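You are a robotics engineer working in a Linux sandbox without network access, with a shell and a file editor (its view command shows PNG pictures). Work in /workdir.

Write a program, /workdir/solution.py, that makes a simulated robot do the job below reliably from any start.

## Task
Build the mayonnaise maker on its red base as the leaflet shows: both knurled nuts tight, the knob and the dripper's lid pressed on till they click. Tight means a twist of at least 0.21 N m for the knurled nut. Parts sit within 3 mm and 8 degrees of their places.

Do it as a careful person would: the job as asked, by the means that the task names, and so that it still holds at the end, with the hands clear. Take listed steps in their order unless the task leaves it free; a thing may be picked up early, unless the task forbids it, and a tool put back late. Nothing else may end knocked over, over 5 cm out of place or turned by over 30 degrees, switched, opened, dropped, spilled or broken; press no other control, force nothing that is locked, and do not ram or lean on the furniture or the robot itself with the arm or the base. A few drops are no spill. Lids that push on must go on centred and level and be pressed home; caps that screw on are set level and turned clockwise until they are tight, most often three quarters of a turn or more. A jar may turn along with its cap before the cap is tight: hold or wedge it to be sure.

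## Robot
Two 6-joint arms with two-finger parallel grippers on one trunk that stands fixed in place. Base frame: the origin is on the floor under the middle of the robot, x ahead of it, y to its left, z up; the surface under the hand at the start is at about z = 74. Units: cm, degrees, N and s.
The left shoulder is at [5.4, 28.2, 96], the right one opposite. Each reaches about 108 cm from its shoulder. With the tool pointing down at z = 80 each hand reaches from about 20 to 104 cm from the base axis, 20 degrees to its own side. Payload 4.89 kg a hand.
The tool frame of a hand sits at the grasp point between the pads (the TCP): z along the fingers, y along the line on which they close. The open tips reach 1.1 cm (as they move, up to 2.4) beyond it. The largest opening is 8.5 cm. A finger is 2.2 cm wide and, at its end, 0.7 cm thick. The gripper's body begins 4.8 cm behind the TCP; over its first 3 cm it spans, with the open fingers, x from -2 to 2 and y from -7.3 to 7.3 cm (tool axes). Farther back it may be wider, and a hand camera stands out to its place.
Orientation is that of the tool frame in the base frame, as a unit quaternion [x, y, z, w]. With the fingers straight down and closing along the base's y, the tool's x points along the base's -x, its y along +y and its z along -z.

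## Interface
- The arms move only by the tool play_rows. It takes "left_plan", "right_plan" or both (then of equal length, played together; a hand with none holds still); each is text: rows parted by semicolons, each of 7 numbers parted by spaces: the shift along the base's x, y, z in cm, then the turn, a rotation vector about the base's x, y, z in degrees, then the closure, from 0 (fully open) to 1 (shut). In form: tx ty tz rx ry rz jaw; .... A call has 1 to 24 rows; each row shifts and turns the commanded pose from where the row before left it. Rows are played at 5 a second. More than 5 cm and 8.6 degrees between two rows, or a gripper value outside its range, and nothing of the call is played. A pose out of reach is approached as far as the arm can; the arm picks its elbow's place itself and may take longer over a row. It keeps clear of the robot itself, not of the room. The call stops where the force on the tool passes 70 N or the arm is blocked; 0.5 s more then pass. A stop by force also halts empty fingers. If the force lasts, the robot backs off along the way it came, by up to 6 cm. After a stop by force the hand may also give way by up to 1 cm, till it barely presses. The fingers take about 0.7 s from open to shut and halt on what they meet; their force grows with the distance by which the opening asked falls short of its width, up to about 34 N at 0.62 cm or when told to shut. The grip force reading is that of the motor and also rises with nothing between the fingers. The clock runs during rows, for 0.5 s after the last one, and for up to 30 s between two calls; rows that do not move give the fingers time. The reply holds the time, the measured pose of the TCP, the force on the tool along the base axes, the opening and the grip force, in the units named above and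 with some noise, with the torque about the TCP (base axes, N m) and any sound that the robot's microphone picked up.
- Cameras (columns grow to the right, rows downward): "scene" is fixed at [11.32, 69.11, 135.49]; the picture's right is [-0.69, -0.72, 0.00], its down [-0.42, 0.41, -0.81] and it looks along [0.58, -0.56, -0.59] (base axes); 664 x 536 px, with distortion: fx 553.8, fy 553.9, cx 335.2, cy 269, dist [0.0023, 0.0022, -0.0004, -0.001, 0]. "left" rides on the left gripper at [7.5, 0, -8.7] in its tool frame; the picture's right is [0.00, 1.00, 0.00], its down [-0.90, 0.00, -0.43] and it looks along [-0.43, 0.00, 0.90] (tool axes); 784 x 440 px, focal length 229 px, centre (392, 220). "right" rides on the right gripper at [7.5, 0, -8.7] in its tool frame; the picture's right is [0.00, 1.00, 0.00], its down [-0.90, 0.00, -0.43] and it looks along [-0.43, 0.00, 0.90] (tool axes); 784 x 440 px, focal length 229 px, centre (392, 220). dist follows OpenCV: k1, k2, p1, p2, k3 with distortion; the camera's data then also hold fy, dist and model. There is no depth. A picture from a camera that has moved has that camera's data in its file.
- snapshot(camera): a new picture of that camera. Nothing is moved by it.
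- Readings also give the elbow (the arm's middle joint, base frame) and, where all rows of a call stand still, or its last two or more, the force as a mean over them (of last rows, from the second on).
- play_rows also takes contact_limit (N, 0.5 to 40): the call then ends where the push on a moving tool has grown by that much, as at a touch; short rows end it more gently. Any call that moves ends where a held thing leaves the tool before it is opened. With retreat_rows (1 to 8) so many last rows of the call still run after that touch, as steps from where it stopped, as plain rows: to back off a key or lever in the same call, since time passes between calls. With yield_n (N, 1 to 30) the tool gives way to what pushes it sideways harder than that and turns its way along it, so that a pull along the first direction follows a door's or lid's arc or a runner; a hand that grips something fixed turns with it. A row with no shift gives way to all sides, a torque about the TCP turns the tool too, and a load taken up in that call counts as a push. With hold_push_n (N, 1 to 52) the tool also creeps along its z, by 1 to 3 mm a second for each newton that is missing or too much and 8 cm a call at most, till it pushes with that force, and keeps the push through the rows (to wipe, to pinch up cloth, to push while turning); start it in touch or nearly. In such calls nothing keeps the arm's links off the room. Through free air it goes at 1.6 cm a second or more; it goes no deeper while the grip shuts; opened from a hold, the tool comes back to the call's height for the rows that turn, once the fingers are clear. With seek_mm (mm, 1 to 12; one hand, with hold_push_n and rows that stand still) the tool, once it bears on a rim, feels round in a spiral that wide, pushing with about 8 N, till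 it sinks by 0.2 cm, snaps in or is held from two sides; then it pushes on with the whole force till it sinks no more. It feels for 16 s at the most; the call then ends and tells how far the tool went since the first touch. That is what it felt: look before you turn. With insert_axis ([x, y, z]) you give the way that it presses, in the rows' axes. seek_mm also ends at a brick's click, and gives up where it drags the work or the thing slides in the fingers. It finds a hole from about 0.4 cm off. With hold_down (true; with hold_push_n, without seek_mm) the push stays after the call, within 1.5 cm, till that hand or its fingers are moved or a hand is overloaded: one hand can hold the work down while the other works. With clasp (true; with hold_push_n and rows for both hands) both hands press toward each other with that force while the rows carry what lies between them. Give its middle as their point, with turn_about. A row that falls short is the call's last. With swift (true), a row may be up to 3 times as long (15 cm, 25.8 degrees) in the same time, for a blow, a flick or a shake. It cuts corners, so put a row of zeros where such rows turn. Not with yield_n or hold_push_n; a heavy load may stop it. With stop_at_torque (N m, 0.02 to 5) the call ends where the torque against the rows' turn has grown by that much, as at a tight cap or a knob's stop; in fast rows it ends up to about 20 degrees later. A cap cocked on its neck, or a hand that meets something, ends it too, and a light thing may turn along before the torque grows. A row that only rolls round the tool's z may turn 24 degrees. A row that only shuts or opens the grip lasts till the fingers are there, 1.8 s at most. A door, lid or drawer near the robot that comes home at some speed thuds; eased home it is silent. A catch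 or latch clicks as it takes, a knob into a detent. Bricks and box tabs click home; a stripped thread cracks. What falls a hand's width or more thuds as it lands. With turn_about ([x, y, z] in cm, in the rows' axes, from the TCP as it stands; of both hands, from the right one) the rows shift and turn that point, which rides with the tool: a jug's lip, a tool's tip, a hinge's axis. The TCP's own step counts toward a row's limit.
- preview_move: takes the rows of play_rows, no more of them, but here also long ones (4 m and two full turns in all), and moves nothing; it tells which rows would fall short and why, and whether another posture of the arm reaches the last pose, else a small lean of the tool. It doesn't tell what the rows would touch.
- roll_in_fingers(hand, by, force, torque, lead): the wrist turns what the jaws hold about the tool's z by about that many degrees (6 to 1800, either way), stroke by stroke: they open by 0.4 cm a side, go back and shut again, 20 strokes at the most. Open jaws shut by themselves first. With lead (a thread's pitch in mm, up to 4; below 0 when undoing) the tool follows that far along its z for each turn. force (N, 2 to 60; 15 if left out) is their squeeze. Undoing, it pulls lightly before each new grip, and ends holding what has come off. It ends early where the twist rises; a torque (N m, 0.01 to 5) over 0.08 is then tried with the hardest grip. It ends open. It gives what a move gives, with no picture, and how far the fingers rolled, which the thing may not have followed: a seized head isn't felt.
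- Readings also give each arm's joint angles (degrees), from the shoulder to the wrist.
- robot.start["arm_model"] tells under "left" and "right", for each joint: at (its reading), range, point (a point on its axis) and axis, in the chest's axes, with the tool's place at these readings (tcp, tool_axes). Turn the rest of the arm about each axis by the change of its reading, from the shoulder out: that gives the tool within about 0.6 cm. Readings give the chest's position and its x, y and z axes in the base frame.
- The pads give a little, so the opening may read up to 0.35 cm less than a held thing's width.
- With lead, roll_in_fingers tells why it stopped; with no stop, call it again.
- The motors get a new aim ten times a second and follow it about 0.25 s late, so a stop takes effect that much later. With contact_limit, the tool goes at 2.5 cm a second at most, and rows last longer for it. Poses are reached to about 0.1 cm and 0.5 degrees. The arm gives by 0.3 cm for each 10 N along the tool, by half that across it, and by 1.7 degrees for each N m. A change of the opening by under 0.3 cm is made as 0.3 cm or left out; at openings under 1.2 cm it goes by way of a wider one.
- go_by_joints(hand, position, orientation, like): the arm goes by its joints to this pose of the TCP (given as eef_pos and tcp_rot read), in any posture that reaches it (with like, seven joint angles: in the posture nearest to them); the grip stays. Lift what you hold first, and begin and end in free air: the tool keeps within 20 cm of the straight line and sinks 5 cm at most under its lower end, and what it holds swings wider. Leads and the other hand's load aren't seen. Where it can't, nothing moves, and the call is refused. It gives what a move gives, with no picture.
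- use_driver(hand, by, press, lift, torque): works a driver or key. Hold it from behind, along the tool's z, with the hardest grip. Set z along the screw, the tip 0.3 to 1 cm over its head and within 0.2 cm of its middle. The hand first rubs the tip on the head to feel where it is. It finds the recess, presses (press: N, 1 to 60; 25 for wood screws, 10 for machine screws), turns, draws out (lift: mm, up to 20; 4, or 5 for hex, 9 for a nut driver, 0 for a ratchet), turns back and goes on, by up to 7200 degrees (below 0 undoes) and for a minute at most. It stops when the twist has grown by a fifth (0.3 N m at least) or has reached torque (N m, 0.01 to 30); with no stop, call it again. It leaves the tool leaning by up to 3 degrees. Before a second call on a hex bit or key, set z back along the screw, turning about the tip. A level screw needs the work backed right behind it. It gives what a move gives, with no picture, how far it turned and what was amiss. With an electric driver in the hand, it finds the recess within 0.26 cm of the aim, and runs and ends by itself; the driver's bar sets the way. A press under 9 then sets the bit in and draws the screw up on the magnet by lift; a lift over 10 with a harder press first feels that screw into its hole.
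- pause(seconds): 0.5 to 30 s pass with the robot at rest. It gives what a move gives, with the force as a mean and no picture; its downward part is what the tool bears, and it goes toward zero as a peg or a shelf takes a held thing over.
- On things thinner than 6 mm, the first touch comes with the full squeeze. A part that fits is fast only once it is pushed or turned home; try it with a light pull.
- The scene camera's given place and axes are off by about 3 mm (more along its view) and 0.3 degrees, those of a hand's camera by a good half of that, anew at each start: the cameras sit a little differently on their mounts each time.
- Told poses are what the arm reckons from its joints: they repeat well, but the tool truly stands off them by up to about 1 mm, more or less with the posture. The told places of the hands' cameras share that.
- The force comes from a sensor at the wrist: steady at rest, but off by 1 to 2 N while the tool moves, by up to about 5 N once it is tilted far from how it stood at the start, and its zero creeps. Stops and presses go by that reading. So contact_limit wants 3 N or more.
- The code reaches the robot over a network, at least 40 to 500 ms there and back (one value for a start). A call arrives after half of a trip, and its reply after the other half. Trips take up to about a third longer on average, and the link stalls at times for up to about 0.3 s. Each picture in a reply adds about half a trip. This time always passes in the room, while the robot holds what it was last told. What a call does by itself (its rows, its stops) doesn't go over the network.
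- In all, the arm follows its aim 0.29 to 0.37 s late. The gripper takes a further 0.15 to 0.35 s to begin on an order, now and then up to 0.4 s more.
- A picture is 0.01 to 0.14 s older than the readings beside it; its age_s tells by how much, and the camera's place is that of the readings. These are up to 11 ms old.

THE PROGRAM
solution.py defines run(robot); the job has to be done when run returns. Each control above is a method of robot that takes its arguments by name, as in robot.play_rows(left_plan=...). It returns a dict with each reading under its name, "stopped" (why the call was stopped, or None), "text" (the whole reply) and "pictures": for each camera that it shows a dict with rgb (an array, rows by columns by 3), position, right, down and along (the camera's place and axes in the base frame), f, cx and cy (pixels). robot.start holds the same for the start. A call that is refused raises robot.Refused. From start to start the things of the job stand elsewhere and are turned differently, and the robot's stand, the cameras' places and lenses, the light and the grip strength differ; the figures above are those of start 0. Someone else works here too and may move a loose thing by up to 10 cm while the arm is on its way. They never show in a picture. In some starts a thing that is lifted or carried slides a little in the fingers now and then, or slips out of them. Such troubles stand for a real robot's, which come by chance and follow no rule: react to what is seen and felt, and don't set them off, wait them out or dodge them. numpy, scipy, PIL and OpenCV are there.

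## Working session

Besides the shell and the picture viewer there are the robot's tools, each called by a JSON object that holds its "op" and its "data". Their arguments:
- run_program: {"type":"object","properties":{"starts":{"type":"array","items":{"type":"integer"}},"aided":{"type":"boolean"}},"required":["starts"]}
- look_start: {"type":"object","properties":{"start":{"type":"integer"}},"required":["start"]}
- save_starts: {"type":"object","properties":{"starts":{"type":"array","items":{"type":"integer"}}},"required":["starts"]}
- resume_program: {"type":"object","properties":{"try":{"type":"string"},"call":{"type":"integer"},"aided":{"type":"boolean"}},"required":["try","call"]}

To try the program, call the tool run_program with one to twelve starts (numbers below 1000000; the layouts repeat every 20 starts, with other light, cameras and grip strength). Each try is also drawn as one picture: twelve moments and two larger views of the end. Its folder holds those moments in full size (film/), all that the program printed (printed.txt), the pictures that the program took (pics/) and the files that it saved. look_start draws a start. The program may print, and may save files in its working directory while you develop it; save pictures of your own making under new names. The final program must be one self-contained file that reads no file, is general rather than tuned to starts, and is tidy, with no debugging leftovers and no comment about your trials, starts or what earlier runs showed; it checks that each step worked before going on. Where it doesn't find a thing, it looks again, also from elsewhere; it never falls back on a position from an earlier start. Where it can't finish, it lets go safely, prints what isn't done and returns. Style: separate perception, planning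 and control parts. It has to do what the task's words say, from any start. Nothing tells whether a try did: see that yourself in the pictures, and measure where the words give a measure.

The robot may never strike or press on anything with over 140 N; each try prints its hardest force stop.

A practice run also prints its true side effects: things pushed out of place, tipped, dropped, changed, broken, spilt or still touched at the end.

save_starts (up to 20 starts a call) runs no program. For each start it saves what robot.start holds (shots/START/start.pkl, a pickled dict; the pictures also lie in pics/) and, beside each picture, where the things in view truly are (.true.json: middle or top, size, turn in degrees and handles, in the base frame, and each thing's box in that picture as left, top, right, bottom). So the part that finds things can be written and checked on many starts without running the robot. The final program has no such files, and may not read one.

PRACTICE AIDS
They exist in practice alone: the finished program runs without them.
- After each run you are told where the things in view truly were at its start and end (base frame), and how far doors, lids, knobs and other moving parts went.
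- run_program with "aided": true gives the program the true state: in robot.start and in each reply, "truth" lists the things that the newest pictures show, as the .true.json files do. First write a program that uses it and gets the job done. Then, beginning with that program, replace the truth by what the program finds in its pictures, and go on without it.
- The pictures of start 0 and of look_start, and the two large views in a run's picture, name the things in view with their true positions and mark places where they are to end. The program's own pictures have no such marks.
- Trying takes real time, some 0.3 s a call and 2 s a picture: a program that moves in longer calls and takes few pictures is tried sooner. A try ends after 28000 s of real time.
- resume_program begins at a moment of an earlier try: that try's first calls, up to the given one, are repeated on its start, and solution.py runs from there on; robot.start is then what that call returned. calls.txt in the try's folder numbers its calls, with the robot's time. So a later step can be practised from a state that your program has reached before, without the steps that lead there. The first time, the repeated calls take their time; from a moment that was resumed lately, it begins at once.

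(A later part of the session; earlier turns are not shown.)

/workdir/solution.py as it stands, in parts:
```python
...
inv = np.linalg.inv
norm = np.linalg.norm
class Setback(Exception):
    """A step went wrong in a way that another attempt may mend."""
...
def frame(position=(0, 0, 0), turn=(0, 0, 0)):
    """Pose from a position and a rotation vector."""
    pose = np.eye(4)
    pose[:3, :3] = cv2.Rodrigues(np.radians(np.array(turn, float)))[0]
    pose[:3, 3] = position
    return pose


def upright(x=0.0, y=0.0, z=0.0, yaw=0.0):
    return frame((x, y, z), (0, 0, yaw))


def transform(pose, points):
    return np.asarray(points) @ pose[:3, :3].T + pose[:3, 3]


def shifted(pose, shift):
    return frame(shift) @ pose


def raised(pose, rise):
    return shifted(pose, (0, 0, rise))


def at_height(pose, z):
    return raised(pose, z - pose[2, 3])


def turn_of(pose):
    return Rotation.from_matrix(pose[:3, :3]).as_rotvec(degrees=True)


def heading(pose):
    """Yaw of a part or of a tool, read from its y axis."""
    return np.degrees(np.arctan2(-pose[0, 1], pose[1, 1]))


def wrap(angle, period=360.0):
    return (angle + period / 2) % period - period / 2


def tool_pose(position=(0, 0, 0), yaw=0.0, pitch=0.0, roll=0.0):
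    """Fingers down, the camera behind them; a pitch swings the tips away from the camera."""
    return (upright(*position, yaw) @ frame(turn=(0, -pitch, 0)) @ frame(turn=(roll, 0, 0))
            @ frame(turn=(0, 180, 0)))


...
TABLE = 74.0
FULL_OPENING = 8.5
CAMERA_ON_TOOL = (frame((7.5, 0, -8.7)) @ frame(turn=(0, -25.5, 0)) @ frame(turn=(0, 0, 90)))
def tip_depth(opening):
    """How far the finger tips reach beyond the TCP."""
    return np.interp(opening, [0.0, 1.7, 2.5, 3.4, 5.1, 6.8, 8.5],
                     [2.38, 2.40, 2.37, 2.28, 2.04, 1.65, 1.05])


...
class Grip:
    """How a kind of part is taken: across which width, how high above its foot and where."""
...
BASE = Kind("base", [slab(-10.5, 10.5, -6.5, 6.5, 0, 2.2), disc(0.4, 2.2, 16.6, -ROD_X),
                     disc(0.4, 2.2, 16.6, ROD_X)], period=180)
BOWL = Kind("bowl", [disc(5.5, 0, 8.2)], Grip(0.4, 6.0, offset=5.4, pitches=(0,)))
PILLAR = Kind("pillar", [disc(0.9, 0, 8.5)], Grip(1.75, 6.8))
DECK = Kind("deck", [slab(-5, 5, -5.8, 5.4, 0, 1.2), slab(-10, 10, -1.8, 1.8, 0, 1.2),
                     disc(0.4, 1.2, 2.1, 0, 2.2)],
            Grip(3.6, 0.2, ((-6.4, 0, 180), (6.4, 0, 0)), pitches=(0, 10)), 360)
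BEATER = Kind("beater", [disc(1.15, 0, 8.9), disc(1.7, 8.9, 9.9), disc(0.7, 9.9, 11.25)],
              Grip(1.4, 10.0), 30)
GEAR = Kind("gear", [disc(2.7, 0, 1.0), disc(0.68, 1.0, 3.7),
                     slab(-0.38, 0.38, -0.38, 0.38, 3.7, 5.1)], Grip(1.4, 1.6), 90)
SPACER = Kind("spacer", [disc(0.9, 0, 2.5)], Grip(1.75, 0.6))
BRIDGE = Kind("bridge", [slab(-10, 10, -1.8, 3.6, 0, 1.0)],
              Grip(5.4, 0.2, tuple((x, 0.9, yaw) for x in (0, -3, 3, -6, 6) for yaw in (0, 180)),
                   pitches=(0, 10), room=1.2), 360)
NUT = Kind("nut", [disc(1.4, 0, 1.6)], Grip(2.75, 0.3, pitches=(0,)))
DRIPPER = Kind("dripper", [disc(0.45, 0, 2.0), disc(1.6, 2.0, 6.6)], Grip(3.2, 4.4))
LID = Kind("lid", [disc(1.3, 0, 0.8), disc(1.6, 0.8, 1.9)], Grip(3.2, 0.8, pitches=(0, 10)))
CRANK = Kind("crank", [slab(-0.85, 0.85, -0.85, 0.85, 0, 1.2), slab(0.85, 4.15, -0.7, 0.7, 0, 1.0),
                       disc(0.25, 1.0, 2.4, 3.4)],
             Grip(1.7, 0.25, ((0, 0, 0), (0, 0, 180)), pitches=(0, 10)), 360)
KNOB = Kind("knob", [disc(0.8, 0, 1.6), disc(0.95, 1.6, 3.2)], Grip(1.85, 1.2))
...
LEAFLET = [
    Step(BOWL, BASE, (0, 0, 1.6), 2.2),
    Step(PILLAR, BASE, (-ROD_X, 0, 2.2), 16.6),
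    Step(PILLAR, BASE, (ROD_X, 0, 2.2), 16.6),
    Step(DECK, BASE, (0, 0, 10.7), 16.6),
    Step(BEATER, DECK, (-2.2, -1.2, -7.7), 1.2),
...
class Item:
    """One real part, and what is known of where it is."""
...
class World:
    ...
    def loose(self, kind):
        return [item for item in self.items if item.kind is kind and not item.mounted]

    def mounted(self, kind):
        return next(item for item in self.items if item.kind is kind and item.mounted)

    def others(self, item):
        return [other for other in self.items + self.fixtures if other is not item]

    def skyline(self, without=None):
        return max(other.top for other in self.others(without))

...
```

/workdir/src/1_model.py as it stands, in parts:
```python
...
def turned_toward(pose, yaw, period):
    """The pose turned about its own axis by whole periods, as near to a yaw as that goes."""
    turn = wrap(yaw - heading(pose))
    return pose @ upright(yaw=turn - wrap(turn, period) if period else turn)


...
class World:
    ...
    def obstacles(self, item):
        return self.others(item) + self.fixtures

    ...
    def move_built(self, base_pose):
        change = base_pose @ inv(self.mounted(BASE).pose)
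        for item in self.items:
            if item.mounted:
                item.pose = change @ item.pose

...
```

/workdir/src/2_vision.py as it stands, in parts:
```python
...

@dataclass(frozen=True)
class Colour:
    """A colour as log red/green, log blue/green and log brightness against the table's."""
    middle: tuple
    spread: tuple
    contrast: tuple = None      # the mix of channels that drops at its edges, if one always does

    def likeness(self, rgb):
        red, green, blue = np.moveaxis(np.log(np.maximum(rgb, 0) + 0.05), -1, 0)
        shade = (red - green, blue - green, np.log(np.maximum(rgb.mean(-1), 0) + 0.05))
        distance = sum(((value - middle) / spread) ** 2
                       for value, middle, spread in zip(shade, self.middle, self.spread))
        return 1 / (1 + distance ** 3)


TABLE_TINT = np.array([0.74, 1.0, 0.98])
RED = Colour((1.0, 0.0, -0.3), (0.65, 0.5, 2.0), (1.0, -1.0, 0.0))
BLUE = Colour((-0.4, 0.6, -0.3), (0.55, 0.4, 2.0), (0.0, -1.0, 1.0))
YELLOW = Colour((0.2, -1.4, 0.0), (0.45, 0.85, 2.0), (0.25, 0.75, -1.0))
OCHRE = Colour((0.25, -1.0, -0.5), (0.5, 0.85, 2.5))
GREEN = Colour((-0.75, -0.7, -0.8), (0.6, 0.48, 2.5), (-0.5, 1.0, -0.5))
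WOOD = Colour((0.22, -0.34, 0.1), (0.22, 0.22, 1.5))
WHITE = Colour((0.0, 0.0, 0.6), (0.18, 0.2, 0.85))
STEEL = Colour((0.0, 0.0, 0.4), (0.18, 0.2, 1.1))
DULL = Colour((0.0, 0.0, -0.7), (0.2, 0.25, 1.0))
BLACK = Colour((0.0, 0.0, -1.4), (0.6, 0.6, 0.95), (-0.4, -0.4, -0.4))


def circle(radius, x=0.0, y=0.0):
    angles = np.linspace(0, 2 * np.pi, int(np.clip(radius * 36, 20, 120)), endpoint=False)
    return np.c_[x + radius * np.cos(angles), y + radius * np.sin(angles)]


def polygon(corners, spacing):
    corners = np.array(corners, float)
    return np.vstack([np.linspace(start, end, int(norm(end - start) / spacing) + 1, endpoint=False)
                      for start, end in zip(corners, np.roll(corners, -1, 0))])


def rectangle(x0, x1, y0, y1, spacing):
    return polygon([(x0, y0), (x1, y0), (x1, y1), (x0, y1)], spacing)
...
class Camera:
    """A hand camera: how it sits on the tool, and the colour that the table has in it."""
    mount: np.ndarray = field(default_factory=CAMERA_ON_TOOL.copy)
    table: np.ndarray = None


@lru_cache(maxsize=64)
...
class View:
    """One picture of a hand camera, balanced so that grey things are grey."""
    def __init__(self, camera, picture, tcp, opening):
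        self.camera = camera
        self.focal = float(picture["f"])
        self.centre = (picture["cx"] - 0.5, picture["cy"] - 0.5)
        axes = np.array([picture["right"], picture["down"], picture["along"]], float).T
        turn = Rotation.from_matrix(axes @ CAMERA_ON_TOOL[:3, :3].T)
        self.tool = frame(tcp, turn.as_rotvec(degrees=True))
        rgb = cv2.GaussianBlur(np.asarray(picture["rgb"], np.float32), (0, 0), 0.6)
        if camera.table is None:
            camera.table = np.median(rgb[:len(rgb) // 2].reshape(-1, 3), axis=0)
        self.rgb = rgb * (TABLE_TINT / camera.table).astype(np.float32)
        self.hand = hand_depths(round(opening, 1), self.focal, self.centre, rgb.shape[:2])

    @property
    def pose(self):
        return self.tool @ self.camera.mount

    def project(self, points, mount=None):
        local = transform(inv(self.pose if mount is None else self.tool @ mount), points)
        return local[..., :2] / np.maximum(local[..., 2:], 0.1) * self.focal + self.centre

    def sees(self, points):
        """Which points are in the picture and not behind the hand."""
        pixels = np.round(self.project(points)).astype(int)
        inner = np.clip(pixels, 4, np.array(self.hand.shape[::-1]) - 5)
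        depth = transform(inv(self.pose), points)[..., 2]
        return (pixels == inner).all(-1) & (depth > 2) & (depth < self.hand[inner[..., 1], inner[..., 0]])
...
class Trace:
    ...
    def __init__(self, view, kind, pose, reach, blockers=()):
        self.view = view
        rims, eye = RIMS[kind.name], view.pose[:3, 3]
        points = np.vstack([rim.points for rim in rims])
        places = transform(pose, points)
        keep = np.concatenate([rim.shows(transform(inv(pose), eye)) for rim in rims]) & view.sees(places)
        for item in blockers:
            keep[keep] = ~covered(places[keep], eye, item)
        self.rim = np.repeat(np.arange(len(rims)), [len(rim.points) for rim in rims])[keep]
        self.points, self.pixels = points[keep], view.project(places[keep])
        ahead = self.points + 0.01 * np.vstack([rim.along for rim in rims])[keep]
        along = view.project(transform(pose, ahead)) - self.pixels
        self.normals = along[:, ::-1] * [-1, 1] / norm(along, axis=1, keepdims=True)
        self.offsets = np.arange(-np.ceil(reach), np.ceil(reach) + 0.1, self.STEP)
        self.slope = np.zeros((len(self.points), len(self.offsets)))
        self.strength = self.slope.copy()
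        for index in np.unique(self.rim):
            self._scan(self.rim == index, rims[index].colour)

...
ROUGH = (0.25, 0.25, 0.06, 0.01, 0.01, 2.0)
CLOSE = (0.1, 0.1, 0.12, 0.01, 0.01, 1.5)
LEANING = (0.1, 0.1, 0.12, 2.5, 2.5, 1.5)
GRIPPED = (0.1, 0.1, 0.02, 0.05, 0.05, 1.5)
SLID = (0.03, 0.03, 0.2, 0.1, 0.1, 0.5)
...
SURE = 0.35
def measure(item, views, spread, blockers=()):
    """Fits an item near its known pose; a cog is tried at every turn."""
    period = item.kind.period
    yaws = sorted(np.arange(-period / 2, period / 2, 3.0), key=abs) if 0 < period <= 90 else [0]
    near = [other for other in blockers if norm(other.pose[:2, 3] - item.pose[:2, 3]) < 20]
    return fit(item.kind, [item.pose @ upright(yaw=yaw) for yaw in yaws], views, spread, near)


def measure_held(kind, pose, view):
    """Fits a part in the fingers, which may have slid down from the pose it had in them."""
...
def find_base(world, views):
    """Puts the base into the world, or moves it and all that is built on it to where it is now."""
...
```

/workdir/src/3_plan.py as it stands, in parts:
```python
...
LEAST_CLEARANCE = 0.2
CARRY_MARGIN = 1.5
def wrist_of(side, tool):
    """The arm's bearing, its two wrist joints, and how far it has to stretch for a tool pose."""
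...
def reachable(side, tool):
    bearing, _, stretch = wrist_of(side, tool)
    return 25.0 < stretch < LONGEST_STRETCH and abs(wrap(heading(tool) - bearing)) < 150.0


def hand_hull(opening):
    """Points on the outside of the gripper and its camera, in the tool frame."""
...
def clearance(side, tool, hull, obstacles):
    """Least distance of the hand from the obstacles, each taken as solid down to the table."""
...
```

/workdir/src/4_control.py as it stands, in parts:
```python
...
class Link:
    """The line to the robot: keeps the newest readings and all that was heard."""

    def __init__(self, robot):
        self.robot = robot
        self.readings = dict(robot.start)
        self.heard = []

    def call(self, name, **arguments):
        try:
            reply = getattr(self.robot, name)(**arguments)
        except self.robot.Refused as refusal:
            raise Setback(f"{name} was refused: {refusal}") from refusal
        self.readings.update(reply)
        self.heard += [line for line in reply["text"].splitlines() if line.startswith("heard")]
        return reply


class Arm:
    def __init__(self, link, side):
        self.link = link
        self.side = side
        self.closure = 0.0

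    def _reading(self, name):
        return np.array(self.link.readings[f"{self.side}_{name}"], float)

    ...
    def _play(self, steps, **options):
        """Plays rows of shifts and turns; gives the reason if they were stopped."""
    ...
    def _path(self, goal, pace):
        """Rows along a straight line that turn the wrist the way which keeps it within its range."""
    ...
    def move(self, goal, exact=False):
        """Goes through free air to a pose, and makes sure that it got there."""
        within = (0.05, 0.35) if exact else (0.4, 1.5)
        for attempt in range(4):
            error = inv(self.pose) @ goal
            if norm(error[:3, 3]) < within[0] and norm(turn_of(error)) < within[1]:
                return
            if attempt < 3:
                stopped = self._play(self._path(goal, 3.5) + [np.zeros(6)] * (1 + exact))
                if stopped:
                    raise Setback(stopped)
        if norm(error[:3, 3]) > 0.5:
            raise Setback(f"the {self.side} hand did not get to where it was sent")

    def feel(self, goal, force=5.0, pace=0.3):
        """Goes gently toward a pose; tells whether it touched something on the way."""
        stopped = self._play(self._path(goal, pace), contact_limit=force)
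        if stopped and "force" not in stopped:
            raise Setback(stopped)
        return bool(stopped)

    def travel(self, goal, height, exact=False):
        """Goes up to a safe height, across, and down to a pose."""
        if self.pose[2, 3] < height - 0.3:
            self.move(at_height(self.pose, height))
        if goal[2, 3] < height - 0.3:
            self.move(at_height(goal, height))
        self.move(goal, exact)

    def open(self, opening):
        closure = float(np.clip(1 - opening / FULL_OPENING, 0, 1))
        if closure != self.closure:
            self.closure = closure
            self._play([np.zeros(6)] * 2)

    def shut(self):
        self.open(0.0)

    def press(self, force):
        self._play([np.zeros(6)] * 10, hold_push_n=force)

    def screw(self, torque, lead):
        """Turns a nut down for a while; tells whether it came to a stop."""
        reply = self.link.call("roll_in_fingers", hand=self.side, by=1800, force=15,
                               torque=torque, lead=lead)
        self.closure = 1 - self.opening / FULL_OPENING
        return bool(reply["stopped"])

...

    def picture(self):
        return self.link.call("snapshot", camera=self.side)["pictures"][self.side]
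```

```bash
cd /workdir && python3 - <<'E'
s=open('src/3_plan.py').read()
a=s.index('@dataclass\nclass Plan:');s=s[:a]+'''@dataclass
class Plan:
    """Which hand takes a part, and how."""
    side: str
    grip: Grip
    part: np.ndarray            # the pose of the part for which it was made
    take: np.ndarray            # the tool at the part
    put: np.ndarray             # the tool at the goal

    def tool_at(self, part):
        """The tool at the part, where that has been measured anew."""
        if self.grip.spots:
            return part @ inv(self.part) @ self.take
        return shifted(self.take, part[:3, 3] - self.part[:3, 3])

    def spun(self, kind, goal, hold):
        """The goal of a held part, turned so that the hand stands as planned if the part allows it."""
        yaw = heading(goal) + heading(self.put) - heading(goal @ inv(hold))
        return turned_toward(goal, yaw, kind.period if kind.keyed else 0)


def camera_at(position, yaw=0.0, pitch=0.0, roll=0.0):
    tool = tool_pose((0, 0, 0), yaw, pitch, roll)
    return shifted(tool, position - (tool @ CAMERA_ON_TOOL)[:3, 3])


PARKING = {"left": tool_pose((42, 45, 102)), "right": tool_pose((42, -45, 102))}
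SURVEYS = [{"left": [camera_at((48, 32, 110)), camera_at((66, 32, 110)), camera_at((58, 10, 110))],
            "right": [camera_at((46, -12, 110)), camera_at((62, -12, 110)), camera_at((76, -10, 110), pitch=12)]},
           {"left": [camera_at((36, 22, 110)), camera_at((56, 44, 110)), camera_at((74, 22, 110), pitch=12)],
            "right": [camera_at((36, -8, 110)), camera_at((54, -26, 110)), camera_at((72, -22, 110), pitch=12),
                      camera_at((68, 2, 110))]}]


class Planner:
    """Chooses the hand, the grasp and the places to look from."""

    def __init__(self, world):
        self.world = world

    def travel_height(self):
        return self.world.skyline() + 2.0 + tip_depth(0.0)

    def carry_height(self, item):
        """Height of the foot of a part that is carried."""
        return self.world.skyline(without=item) + CARRY_MARGIN

    @staticmethod
    def _grasps(item, grip):
        """Tool poses in the frame of a part, each with a cost."""
        spots = grip.spots or [(*transform(upright(yaw=yaw), (0, -grip.offset, 0))[:2], yaw)
                               for yaw in range(-180, 180, 15)]
        for pitch in grip.pitches:
            for x, y, yaw in spots:
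                tips = tool_pose((x, y, grip.height + 1.1 * np.sin(np.radians(pitch))), yaw, pitch)
                grasp = tips @ frame((0, 0, -tip_depth(grip.width)))
                failures = sum(norm(turn_of(inv(bad) @ item.pose @ grasp)) < 25
                               and norm((inv(bad) @ item.pose @ grasp)[:3, 3]) < 2.5 for bad in item.bad_grasps)
                yield grasp, (pitch / 15) ** 2 + (abs(x) if item.kind is BRIDGE else 0.0) + 4 * failures

    def _cost(self, side, item, part, grasp, hull):
        """How awkward it is to hold the part at this pose, and to lift it straight up from there."""
        tool = part @ grasp
        lifted = raised(tool, self.carry_height(item) - part[2, 3] if not item.mounted else 3.0)
        if not (reachable(side, tool) and reachable(side, lifted)):
            return np.inf
        room = clearance(side, tool, hull, self.world.obstacles(item))
        if room < LEAST_CLEARANCE:
            return np.inf
        bearing, _, stretch = wrist_of(side, lifted)
        return ((wrap(heading(tool) - bearing) / 120) ** 2 + 6 * max(0.0, 1.2 - room) ** 2
                + max(0.0, stretch - 74.0) / 8)

    def plan(self, item, goal, favourite=None, grip=None):
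        """The least awkward way to take an item to a goal."""
        grip = grip or item.kind.grip
        hull = hand_hull(grip.width + grip.room)
        picks = [(cost + self._cost(side, item, item.pose, grasp, hull) + 0.3 * (side != favourite), side, grasp)
                 for side in SHOULDERS for grasp, cost in self._grasps(item, grip)]
        spins = [0] if item.mounted else np.arange(0, 360, item.kind.period if item.kind.keyed else 15)
        best, least, known = None, np.inf, {}
        for cost, side, grasp in sorted(picks, key=lambda pick: pick[0]):
            if cost >= least:
                break
            for spin in spins:
                part = goal @ upright(yaw=spin)
                key = (side, (np.round(part @ grasp, 2) + 0.0).tobytes())
                if key not in known:
                    known[key] = self._cost(side, item, part, grasp, hull)
                if cost + known[key] < least:
                    best, least = Plan(side, grip, item.pose, item.pose @ grasp, part @ grasp), cost + known[key]
        if best is None:
            raise Setback(f"no hand can get at the {item.kind.name}")
        return best

    def overlook(self, side, tool, point, height=None, aside=0.0):
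        """A tool pose, turned like the given one, with the camera as nearly above a point as it goes."""
        tool = at_height(tool, height or self.travel_height())
        shift = np.r_[point[:2] - (tool @ CAMERA_ON_TOOL)[:2, 3], 0.0]
        shift += (2.0 * tool[:3, 0] + aside * tool[:3, 1]) * [1, 1, 0]
        for share in (1.0, 0.75, 0.5, 0.25):
            if reachable(side, shifted(tool, share * shift)):
                return shifted(tool, share * shift)
        return tool

    def calibration_poses(self, side):
        """Views of the base with the wrist turned and tilted in several ways."""
        base = self.world.mounted(BASE).pose[:3, 3]
        outward = 1 if side == "left" else -1
        poses = [camera_at(base + offset, *turn) for offset, turn in (
            ((-3, 0, 32), (0, 0, 0)), ((0, 3, 32), (-80, 0, 0)), ((0, -3, 32), (80, 0, 0)),
            ((-10, 0, 31), (0, 25, 0)), ((-3, 10 * outward, 32), (0, 0, -20 * outward)),
            ((-3, -10 * outward, 32), (0, 0, 20 * outward)), ((-6, 0, 44), (0, 10, 0)))]
        return [pose for pose in poses if reachable(side, pose)]

'''
open('src/3_plan.py','w').write(s)

s=open('src/4_control.py').read()
s=s.replace('''    def feel(self, goal, force=5.0, pace=0.3):
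        """Goes gently toward a pose; tells whether it touched something on the way."""
        stopped = self._play(self._path(goal, pace), contact_limit=force)''','''    def feel(self, goal, force=5.0, pace=0.3, **options):
        """Goes gently toward a pose; tells whether it touched something on the way."""
        stopped = self._play(self._path(goal, pace), contact_limit=force, **options)''')
s=s.replace('''        within = (0.05, 0.35) if exact else (0.4, 1.5)''','''        within = (0.035, 0.2) if exact else (0.4, 1.5)''')
s=s.replace('''    @property
    def twist(self):''','''    @property
    def force(self):
        return self._reading("contact_force")

    @property
    def twist(self):''')
s=s.replace('''    def picture(self):
        return self.link.call("snapshot", camera=self.side)["pictures"][self.side]''','''    def look(self):
        picture = self.link.call("snapshot", camera=self.side)["pictures"][self.side]
        return View(self.camera, picture, self.pose[:3, 3], self.opening)''')
s=s.replace("        self.closure = 0.0\n","        self.camera = Camera()\n        self.closure = 0.0\n",1)
open('src/4_control.py','w').write(s)
E
cat > src/5_job.py <<'E'

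# ======================================================================================
# The job
# ======================================================================================

ATTEMPTS = 6
NUDGES = [(0.0, 0.0)] + [tuple(radius * np.array([np.cos(angle), np.sin(angle)]))
                         for radius, first in ((0.1, 0.0), (0.2, 0.8)) for angle in first + np.arange(4) * np.pi / 2]
SEATED = 0.25
THREAD_LEAD = 1.25
TIGHT = 0.27


@dataclass
class Load:
    """A part in the fingers."""
    item: Item
    plan: Plan
    hold: np.ndarray            # its pose in the tool's frame


class Builder:
    def __init__(self, robot):
        self.link = Link(robot)
        self.arms = {side: Arm(self.link, side) for side in SHOULDERS}
        self.arm = self.arms["right"]
        self.world = World()
        self.planner = Planner(self.world)
        self.load = None
        self.placed = {}
        self.surveys = 0

    # ---- getting about and looking --------------------------------------------------

    def go(self, goal, exact=False):
        self.arm.travel(goal, self.planner.travel_height(), exact)

    def use(self, side):
        """Hands the work to one arm and gets the other out of its way."""
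        if side != self.arm.side:
            self.go(PARKING[self.arm.side])
            self.arm = self.arms[side]

    def survey(self, thorough=False):
        """Looks over the whole table and takes stock of the parts."""
        views = []
        for side in sorted(self.arms, key=lambda side: (side == self.arm.side) != bool(self.world.items)):
            self.use(side)
            self.arm.open(FULL_OPENING)
            for survey in SURVEYS if thorough else SURVEYS[:1]:
                for pose in survey[side]:
                    self.go(pose)
                    views.append(self.arm.look())
            if not self.arm.camera.calibrated:
                find_base(self.world, views)
                self.calibrate()
        take_stock(self.world, views)

    def calibrate(self):
        base, views = self.world.mounted(BASE), []
        for pose in self.planner.calibration_poses(self.arm.side):
            self.go(pose)
            views.append(self.arm.look())
        find_base(self.world, views)
        found = calibrate(self.arm.camera, at_height(base.pose, TABLE), views)
        if found.support < 0.6:
            self.arm.camera.mount = CAMERA_ON_TOOL
            raise Setback(f"the {self.arm.side} camera could not be calibrated")
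        self.arm.camera.calibrated = True
        base.pose = found.pose

    def locate(self, item, views, spread):
        """Measures an item anew; it is a setback if it is not where it was expected."""
        found = measure(item, views, spread, self.world.others(item))
        if found.support < SURE:
            raise Setback(f"the {item.kind.name} is not where it was")
        item.pose = found.pose

    def look_down_on(self, item, tool, aside=0.0):
        self.go(self.planner.overlook(self.arm.side, tool, item.pose[:3, 3], aside=aside))
        return self.arm.look()

    # ---- taking a part --------------------------------------------------------------

    def approach(self, item, goal, grip=None):
        """Puts the open fingers around an item, measuring it ever more closely on the way."""
        plan, side = self.planner.plan(item, goal, self.arm.side, grip), None
        while plan.side != side:
            side = plan.side
            self.use(side)
            views = [self.look_down_on(item, plan.take)]
            self.locate(item, views, ROUGH)
            plan = self.planner.plan(item, goal, side, grip)
        self.arm.open(plan.grip.width + plan.grip.room)
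        self.go(raised(plan.take, item.kind.height - plan.grip.height + 1.5))
        views.append(self.arm.look())
        self.locate(item, views, CLOSE)
        take = plan.tool_at(item.pose)
        self.arm.move(at_height(take, self.arm.pose[2, 3]), exact=True)
        if self.arm.feel(take, 6.0, 0.8) and self.arm.pose[2, 3] > take[2, 3] + 0.2:
            item.bad_grasps.append(take)
            raise Setback(f"the hand met something on its way to the {item.kind.name}")
        views.append(self.arm.look())
        self.locate(item, views, CLOSE)
        self.arm.move(plan.tool_at(item.pose), exact=True)
        return plan

    def grasp(self, plan):
        self.arm.shut()
        if not self.holds(plan.grip):
            raise Setback(f"the fingers closed to {self.arm.opening:.2f} cm, not to {plan.grip.width} cm")

    def holds(self, grip):
        return -0.27 < self.arm.opening - grip.width < 0.3

    def pick(self, item, goal):
        plan = self.approach(item, goal)
        self.grasp(plan)
        view = self.arm.look()
        gripped = fit(item.kind, [item.pose], [view], GRIPPED)
        if gripped.support > SURE:
            item.pose = gripped.pose
        self.load = Load(item, plan, inv(view.tool) @ item.pose)
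        clear = max(item.pose[2, 3] + 2.5, TABLE + RACK + 0.5 if HOLDERS.get(item.kind) is RACK_TOP else 0)
        if self.arm.feel(self.tool_for(at_height(item.pose, clear)), 15.0, 0.6):
            raise Setback(f"the {item.kind.name} does not come free")
        self.lift()
        self.check_hold()
        self.lift()

    # ---- carrying it ----------------------------------------------------------------

    @property
    def held_pose(self):
        return self.arm.pose @ self.load.hold

    def tool_for(self, part):
        return part @ inv(self.load.hold)

    def lift(self):
        rise = self.planner.carry_height(self.load.item) - self.held_pose[2, 3]
        if rise > 0:
            self.arm.move(raised(self.arm.pose, rise))

    def check_hold(self):
        """Looks at the part in the fingers, which may have slid."""
        view, load = self.arm.look(), self.load
        if not self.holds(load.plan.grip):
            raise Setback(f"the {load.item.kind.name} has slipped out")
        found = measure_held(load.item.kind, view.tool @ load.hold, view)
        if found.support > SURE:
            load.hold = inv(view.tool) @ found.pose
        return view

    def goal(self, step):
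        return self.load.plan.spun(step.kind, self.world.seat(step), self.load.hold)

    def locate_host(self, step):
        """Measures the part that the held one goes onto, looking past the held one."""
        host, item = self.world.mounted(step.host), self.load.item
        wide = step.kind in (DECK, BRIDGE)
        views, blockers = [], [other for other in self.world.others(host) if other is not item]
        for aside in (18, -18, 24, -24) if wide else (0, 5, -5):
            above = self.tool_for(at_height(self.goal(step), self.planner.carry_height(item)))
            self.arm.move(self.planner.overlook(self.arm.side, above, self.goal(step)[:3, 3], above[2, 3], aside))
            views.append(self.check_hold())
            views[-1].load = Item(step.kind, self.held_pose)
            self.lift()
            found = measure(host, views, LEANING_ARM if step.host is CRANK else CLOSE, blockers)
            if found.support > 0.5 and found.count > 40 and len(views) > wide:
                if step.host is BASE:
                    self.world.move_built(found.pose)
                host.pose = turned_toward(found.pose, heading(host.pose), step.host.period)
                return
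        raise Setback(f"the {step.host.name} is not where it was")

    # ---- setting it in its place ----------------------------------------------------

    def lower(self, goal, z, force=5.0, **options):
        """Feels down with the part's foot toward a height; gives the height that it got to."""
        if self.held_pose[2, 3] > z:
            self.arm.feel(self.tool_for(at_height(goal, z)), force, **options)
        return self.held_pose[2, 3]

    def thread_on(self, step, nudge):
        """One try to put the held part on its guide and down to its seat; tells whether it is there."""
        mouth = self.world.mounted(step.host).pose[2, 3] + step.entry
        goal = shifted(self.goal(step), (*nudge, 0))
        rest = goal[2, 3] + step.proud
        self.arm.move(self.tool_for(at_height(goal, self.held_pose[2, 3])), exact=True)
        foot = self.lower(goal, max(rest - 0.35, mouth - 1.2))
        if foot < mouth - 0.9 and foot > rest + 1.0:
            self.lower(goal, rest + (1.3 if step.kind in (BEATER, BRIDGE) else 0.6), 12.0, pace=0.5)
        if foot < mouth - 0.9:
            foot = self.lower(goal, rest - 0.35)
        if foot > rest + SEATED:
            self.check_hold()
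        if step.kind is GEAR and self.held_pose[2, 3] < mouth + 0.1:
            self.mesh(goal)
        if self.held_pose[2, 3] < rest + SEATED:
            return True
        foot = self.held_pose[2, 3]
        self.arm.feel(raised(self.arm.pose, mouth + 0.5 - foot if foot > mouth - 1.2 else 0.6), 15.0, 0.5)
        return False

    def mesh(self, goal):
        """Rocks the gear till its teeth drop between those of the beaters."""
        for turn in (4, 8, -4, -8, 12, -12):
            foot = self.held_pose[2, 3]
            if foot < goal[2, 3] + SEATED:
                return
            self.arm.move(self.tool_for(at_height(goal @ upright(yaw=turn), foot + 0.15)), exact=True)
            self.lower(goal @ upright(yaw=turn), goal[2, 3] - 0.35, pace=0.2)

    def square_up(self):
        """Turns the gear or the crank, and the gears with it, into line with the base."""
        part = self.held_pose
        turn = wrap(heading(self.world.mounted(BASE).pose) - heading(part), self.load.item.kind.period)
        if abs(turn) > 1.5:
            self.arm.move(self.tool_for(raised(part, 0.1) @ upright(yaw=turn)), exact=True)

    def put(self, step):
        item = self.load.item
        self.locate_host(step)
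        mouth = self.world.mounted(step.host).pose[2, 3] + step.entry
        self.arm.move(self.tool_for(at_height(self.goal(step), self.planner.carry_height(item))))
        self.check_hold()
        self.lower(self.goal(step), mouth + 0.6, 8.0, pace=0.8)
        if not any(self.thread_on(step, nudge) for nudge in NUDGES):
            raise Setback(f"the {step.kind.name} does not go into its place")
        if step.kind in (GEAR, CRANK):
            self.square_up()
        self.release()
        self.inspect(step, item)
        item.mounted = True
        self.placed[step] = item

    def release(self):
        item, grip = self.load.item, self.load.plan.grip
        item.pose, self.load = self.held_pose, None
        self.withdraw(grip)

    def withdraw(self, grip):
        self.arm.open(grip.width + min(grip.room, 1.4))
        self.arm.feel(raised(self.arm.pose, 3.0), 8.0, 1.0)

    def inspect(self, step, item, proud=None):
        """Looks whether an item is in its place."""
        seat = raised(self.world.seat(step), step.proud if proud is None else proud)
        spread, tool = LEANING if step.kind in (BRIDGE, CRANK) else CLOSE, self.arm.pose
        views = []
        for aside in (0, 6, -6):
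            views.append(self.look_down_on(item, tool, aside))
            found = measure(item, views[-2:], spread, self.world.others(item))
            if found.support > SURE:
                item.pose = found.pose
                if step.kind.keyed:
                    item.pose = turned_toward(item.pose, heading(seat), step.kind.period)
                error = inv(seat) @ item.pose
                if norm(error[:2, 3]) < 0.28 and abs(error[2, 3]) < 0.35:
                    return
        raise Setback(f"the {step.kind.name} is not in its place")

    # ---- making it fast -------------------------------------------------------------

    def tighten(self, step, nut):
        plan = self.approach(nut, nut.pose)
        self.grasp(plan)
        lowest = plan.tool_at(self.world.seat(step))[2, 3]
        for _ in range(6):
            if self.arm.screw(TIGHT, THREAD_LEAD):
                break
            if self.arm.pose[2, 3] < lowest:
                self.arm.move(at_height(self.arm.pose, lowest), exact=True)
        else:
            raise Setback("the nut does not get tight")
        self.withdraw(plan.grip)
        nut.pose = self.world.seat(step)
        self.inspect(step, nut, proud=0.0)

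    def press_home(self, step, item):
        fingertips = Grip(0.0, item.kind.height, pitches=(0,), room=0.0)
        plan = self.planner.plan(item, item.pose, self.arm.side, fingertips)
        if plan.side != self.arm.side:
            self.use(plan.side)
            self.locate(item, [self.look_down_on(item, plan.take)], ROUGH)
        top = plan.tool_at(item.pose)
        self.arm.shut()
        self.go(raised(top, 1.0), exact=True)
        if not self.arm.feel(raised(top, -0.7), 4.0, 0.2):
            raise Setback(f"the fingers missed the {item.kind.name}")
        for force in (12, 18, 25, 35, 48):
            if not self.link.snaps:
                self.arm.press(force)
        self.arm.move(raised(top, 2.0))
        if not self.link.snaps:
            raise Setback(f"the {item.kind.name} does not click")
        self.arm.open(6.0)
        self.inspect(step, item, proud=0.0)

    # ---- the steps, and what to do when they go wrong ---------------------------------

    def carry_out(self, step):
        if step not in self.placed:
            if not self.world.loose(step.kind):
                raise Setback(f"no {step.kind.name} is to be seen")
            seat = self.world.seat(step)
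            self.pick(min(self.world.loose(step.kind), key=lambda item: norm(item.pose[:2, 3] - seat[:2, 3])), seat)
            self.link.snaps = 0
            self.put(step)
        if step.kind is NUT:
            self.tighten(step, self.placed[step])
        elif step.proud:
            self.press_home(step, self.placed[step])

    def put_back(self):
        """Sets the held part down where it was taken from."""
        home = self.load.item.pose
        self.arm.feel(raised(self.arm.pose, max(self.planner.carry_height(self.load.item) - self.held_pose[2, 3], 0)),
                      15.0, 0.8)
        self.check_hold()
        self.arm.move(self.tool_for(at_height(home, self.held_pose[2, 3])), exact=True)
        self.lower(home, home[2, 3] - 0.3, 8.0, pace=0.5)
        self.release()

    def clear_hand(self):
        """Leaves the working hand empty and above everything."""
        if self.load and self.holds(self.load.plan.grip):
            self.put_back()
        self.load = None
        if self.arm.pose[2, 3] < self.planner.travel_height() - 0.5:
            self.arm.open(min(self.arm.opening + 1.2, FULL_OPENING))
            self.arm.feel(at_height(self.arm.pose, self.planner.travel_height()), 12.0, 1.0)

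    def persist(self, step):
        """Carries out a step, looking over the table anew after each setback; tells whether it is done."""
        for attempt in range(ATTEMPTS):
            try:
                if attempt or not self.world.items:
                    self.clear_hand()
                    self.survey(thorough=attempt > 1)
                self.carry_out(step)
                return True
            except Setback as setback:
                print(f"{step.kind.name}: {setback}")
        return False

    def build(self):
        """Follows the leaflet; gives the steps that are not done."""
        for number, step in enumerate(LEAFLET):
            if not self.persist(step):
                return LEAFLET[number:]
        return []

    def leave(self):
        for _ in range(3):
            try:
                self.clear_hand()
                self.go(PARKING[self.arm.side])
                return
            except Setback as setback:
                print(f"while clearing the hands: {setback}")


def run(robot):
    builder = Builder(robot)
    left_over = builder.build()
    builder.leave()
    if left_over:
        print("Not done:", ", ".join(step.kind.name for step in left_over))
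    else:
        print("The mayonnaise maker is built.")
E
python3 - <<'E'
s=open('/workdir/src/2_vision.py').read()
s=s.replace("    table: np.ndarray = None\n","    table: np.ndarray = None\n    calibrated: bool = False\n")
s=s.replace("        self.camera = camera\n        self.focal","        self.camera = camera\n        self.load = None        # the item in the fingers, where it hides what is looked at\n        self.focal")
s=s.replace("        for item in blockers:\n","        for item in [*blockers, view.load] if view.load else blockers:\n")
s=s.replace("GRIPPED = (","LEANING_ARM = (0.08, 0.08, 0.1, 0.5, 1.0, 1.5)\nGRIPPED = (")
open('/workdir/src/2_vision.py','w').write(s)
s=open('/workdir/src/4_control.py').read()
s=s.replace('keeps the newest readings and all that was heard','keeps the newest readings and counts the snaps that are heard')
s=s.replace("        self.heard = []\n","        self.snaps = 0\n")
s=s.replace('''        self.heard += [line for line in reply["text"].splitlines() if line.startswith("heard")]
''','''        self.snaps += sum(line.startswith("heard") and ("snap" in line or "click" in line)
                          for line in reply["text"].splitlines())
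''')
open('/workdir/src/4_control.py','w').write(s)
E
cat > dev.py <<'E'

# ---------------- development harness (not part of the final program) ----------------
import pickle,traceback,sys,time
np.set_printoptions(suppress=True,precision=2,linewidth=200)
NAMES={'mixer base':BASE,'mixing bowl':BOWL,'gear deck':DECK,'geared beater':BEATER,'drive gear':GEAR,'top bridge':BRIDGE,'crank arm':CRANK,'oil dripper':DRIPPER,'tall pillar':PILLAR,'short spacer':SPACER,'crank knob':KNOB,'dripper lid':LID,'knurled nut':NUT}
MID={'deck':(0,-.2),'bridge':(0,.9),'crank':(1.65,0)}
def tpose(t):
    k=NAMES[t['name']];m=MID.get(k.name,(0,0))
    return upright(*t['centre'][:2],t['foot_top_z'][0] if t['tilt']<1 else t['centre'][2]-k.height/2,t['yaw'])@frame((-m[0],-m[1],0))
D=dict(log=[],txt=None,link=None,calls=0,depth=0,step=-1)
def note(*a):
    t=D['link'].readings['t'] if D['link'] else 0
    print('%7.1f #%d'%(t,D['calls']),' '*D['depth'],*a,file=D['txt'],flush=True)
_print=print
_call=Link.call
def call(self,name,**k):
    D['link']=self
    try: r=_call(self,name,**k)
    except Setback as e: note('REFUSED',name,e);raise
    D['calls']+=1
    h=[l for l in r['text'].splitlines() if l.startswith('heard')]
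    if h: note(*h)
    if name=='roll_in_fingers': note('roll',r['stopped'],'|',r['text'][:300].replace('\n',' / '),'z',r[k['hand']+'_eef_pos'][2])
    elif r.get('stopped') and 'contact_limit' not in k or r.get('stopped') and 'force' not in r['stopped']: note('STOPPED',name,r['stopped'])
    if name=='snapshot': D['pic']=r['pictures'][k['camera']]
    return r
Link.call=call
_look=Arm.look
def look(self):
    v=_look(self);p=D['pic'];v.index=len(D['log'])
    D['log'].append(dict(tag=sys._getframe(1).f_code.co_name,side=self.side,pic={k:x for k,x in p.items() if k!='rgb'},pose=self.pose,opening=self.opening,truth=self.link.readings.get('truth',[]),t=self.link.readings['t'],call=D['calls'],step=D['step'],mount=self.camera.mount,table=self.camera.table))
    return v
Arm.look=look
_fit=fit
def fit(kind,guesses,views,spread,blockers=()):
    f=_fit(kind,guesses,views,spread,blockers)
    name=[n for n,v in globals().items() if v is spread];name=name[0] if name else '?'
    if D.get('quiet'): return f
    T=[(tpose(t),t) for t in D['log'][views[-1].index]['truth'] if NAMES.get(t['name']) is kind];s=''
    if T:
        q,t=min(T,key=lambda q:norm(q[0][:3,3]-f.pose[:3,3]));s='err %s %.1f tilt %s'%(f.pose[:3,3]-q[:3,3],wrap(heading(f.pose)-heading(q),kind.period) if kind.period else 0,t['tilt'])
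    c=inv(guesses[0])@f.pose
    note('fit',kind.name,name,[v.index for v in views],'sup %.2f n %d'%(f.support,f.count),'moved',f.pose[:3,3]-guesses[0][:3,3],turn_of(c).round(1),s)
    return f
_stock=take_stock
def take_stock(world,views):
    D['quiet']=True
    try: _stock(world,views)
    finally: D['quiet']=False
    note('stock',*['%s%s'%(i.kind.name,np.r_[i.pose[:3,3],heading(i.pose)].round(1)) for i in world.items if not i.mounted or i.kind is BASE])
_feel=Arm.feel
def feel(self,goal,force=5.0,pace=.3,**o):
    r=_feel(self,goal,force,pace,**o)
    if r: note('touch at',force,'N short',self.pose[:3,3]-goal[:3,3],'F',self.force)
    return r
Arm.feel=feel
_move=Arm.move
def move(self,goal,exact=False):
    _move(self,goal,exact);e=inv(self.pose)@goal
    if exact and(norm(e[:3,3])>.05 or norm(turn_of(e))>.3): note('inexact',e[:3,3],turn_of(e))
Arm.move=move
def traced(name):
    f=getattr(Builder,name)
    def g(self,*a,**k):
        if name=='carry_out': D['step']=LEAFLET.index(a[0]);note('=====',D['step'],a[0].kind.name);D.setdefault('states',{}).setdefault(D['calls'],state(self))
        elif name=='thread_on': note(name,np.array(a[1]))
        else: note(name)
        D['depth']+=1
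        try: r=f(self,*a,**k)
        except Setback as e:
            if not hasattr(e,'told'): note('SETBACK',e);e.told=1
            raise
        finally: D['depth']-=1
        if name=='thread_on': note('  ->',r,'foot %.2f'%(self.held_pose[2,3]-self.goal(a[0])[2,3]-a[0].proud))
        if name=='approach': note('  ->',r.side,'pitch %.0f yaw %.0f -> %.0f'%(np.degrees(np.arccos(min(1,-r.take[2,2]))),heading(r.take),heading(r.put)))
        return r
    setattr(Builder,name,g)
for n in 'survey calibrate approach locate_host thread_on mesh square_up inspect tighten press_home put_back clear_hand carry_out'.split()+EXTRA_TRACE if 'EXTRA_TRACE' in globals() else 'survey calibrate approach locate_host thread_on mesh square_up inspect tighten press_home put_back clear_hand carry_out'.split(): traced(n)
def state(b):
    return dict(step=D['step'],side=b.arm.side,items=[(i.kind.name,i.pose.tolist(),i.mounted) for i in b.world.items],fix=[(i.kind.name,i.pose.tolist()) for i in b.world.fixtures],
        cams={s:(a.camera.mount.tolist(),a.camera.table.tolist(),a.closure) for s,a in b.arms.items()},placed={LEAFLET.index(s):b.world.items.index(i) for s,i in b.placed.items()})
def restore(b,S):
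    K={k.name:k for k in globals().values() if isinstance(k,Kind)}
    b.world.items[:]=[Item(K[n],np.array(p),m) for n,p,m in S['items']];b.world.fixtures[:]=[Item(K[n],np.array(p)) for n,p in S['fix']]
    for s,(m,t,c) in S['cams'].items(): a=b.arms[s];a.camera=Camera(np.array(m),np.array(t),True);a.closure=c
    b.placed={LEAFLET[int(s)]:b.world.items[i] for s,i in S['placed'].items()};b.arm=b.arms[S['side']]
def run(robot):
    D['txt']=open('notes.txt','w');b=Builder(robot);t0=time.process_time()
    try:
        first=0
        if globals().get('RESUME'): restore(b,RESUME);first=RESUME['step'];D['link']=b.link
        if globals().get('EXPERIMENT'): EXPERIMENT(b);return
        left=[]
        for n in range(first,globals().get('LAST',15)+1):
            if not b.persist(LEAFLET[n]): left=LEAFLET[n:];break
        b.leave();print('NOT DONE '+left[0].kind.name if left else 'built','t',b.link.readings['t'],'cpu %.0f'%(time.process_time()-t0))
    except Exception: note(traceback.format_exc());print('CRASH',traceback.format_exc()[-400:])
    finally: pickle.dump(dict(log=D['log'],states=D.get('states')),open('log.pkl','wb'))
E
cat > build.sh <<'E'
#!/bin/sh
cd /workdir; cat src/*.py > solution.py
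[ "$1" = final ] || { [ -n "$1" ] && cat "$@" >> solution.py; cat dev.py >> solution.py; }
python3 -c "import solution" && wc -l solution.py
E
chmod +x build.sh; ./build.sh
```

```text
1514 solution.py
```

{"op": "run_program", "data": {"starts": [23], "aided": true}}

```text
start 23: the program ran to its end; ended at 1775 s after 983 calls; force stops 0; side effects: none; picture: runs/015_start23/film.png
truly, at the start (base frame, cm): mixer base middle [61.7, 11.7, 82.3], turned -89.0 degrees; mixing bowl middle [75.5, 39.5, 78.1], turned -80.0 degrees; gear deck middle [59.0, 36.5, 75.0], turned -88.0 degrees; geared beater middle [80.2, -7.1, 80.8], turned -64.0 degrees; geared beater middle [82.8, -12.5, 80.8], turned -64.0 degrees; drive gear middle [50.0, 3.9, 76.5], turned -99.0 degrees; top bridge middle [78.1, 12.5, 74.5], turned -86.0 degrees; crank arm middle [52.5, -11.0, 75.2], turned -82.0 degrees; oil dripper middle [85.3, -17.4, 85.3], turned -64.0 degrees; tall pillar middle [71.5, -13.6, 79.4], turned -92.0 degrees; short spacer middle [71.9, -3.6, 76.4], turned -92.0 degrees; tall pillar middle [71.3, -18.6, 79.4], turned -92.0 degrees; short spacer middle [71.7, -8.6, 76.4], turned -92.0 degrees; crank knob middle [54.7, -23.8, 75.6], turned -109.0 degrees; dripper lid middle [79.9, 26.2, 74.9], turned -81.0 degrees; knurled nut middle [66.8, -5.9, 76.0], turned -92.0 degrees
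truly, at the end (base frame, cm): mixer base middle [61.7, 11.7, 82.3], turned -89.0 degrees; mixing bowl middle [61.8, 11.7, 79.7], turned -109.0 degrees; gear deck middle [61.5, 11.6, 85.7], turned -89.0 degrees; geared beater middle [60.4, 13.8, 82.7], turned -65.0 degrees; geared beater middle [60.5, 9.4, 82.7], turned 18.0 degrees; drive gear middle [63.9, 11.7, 88.4], turned -90.0 degrees; top bridge middle [62.5, 11.6, 88.9], turned -88.0 degrees; crank arm middle [63.9, 10.0, 90.7], turned -90.0 degrees; oil dripper middle [57.4, 11.6, 87.2], turned -75.0 degrees; tall pillar middle [61.5, 20.2, 80.4], turned -125.0 degrees; short spacer middle [61.8, 3.2, 87.1], turned -62.0 degrees; tall pillar middle [61.8, 3.2, 80.4], turned -126.0 degrees; crank knob middle [59.1, -18.5, 74.9], turned -47.0 degrees; dripper lid middle [57.4, 11.6, 90.7], turned -95.0 degrees; knurled nut middle [61.5, 20.2, 90.2], turned -67.0 degrees; knurled nut middle [61.9, 3.2, 90.2], turned -179.0 degrees
deck: the base is not where it was
spacer: the spacer does not go into its place
spacer: the spacer is not where it was
nut: stopped in row 6 (left hand): the held thing left the tool; the commanded pose is now the measured one
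knob: no knob is to be seen
knob: no knob is to be seen
knob: no knob is to be seen
knob: the base is not to be seen
knob: no knob is to be seen
knob: no knob is to be seen
NOT DONE knob t 1775.2 cpu 82
```

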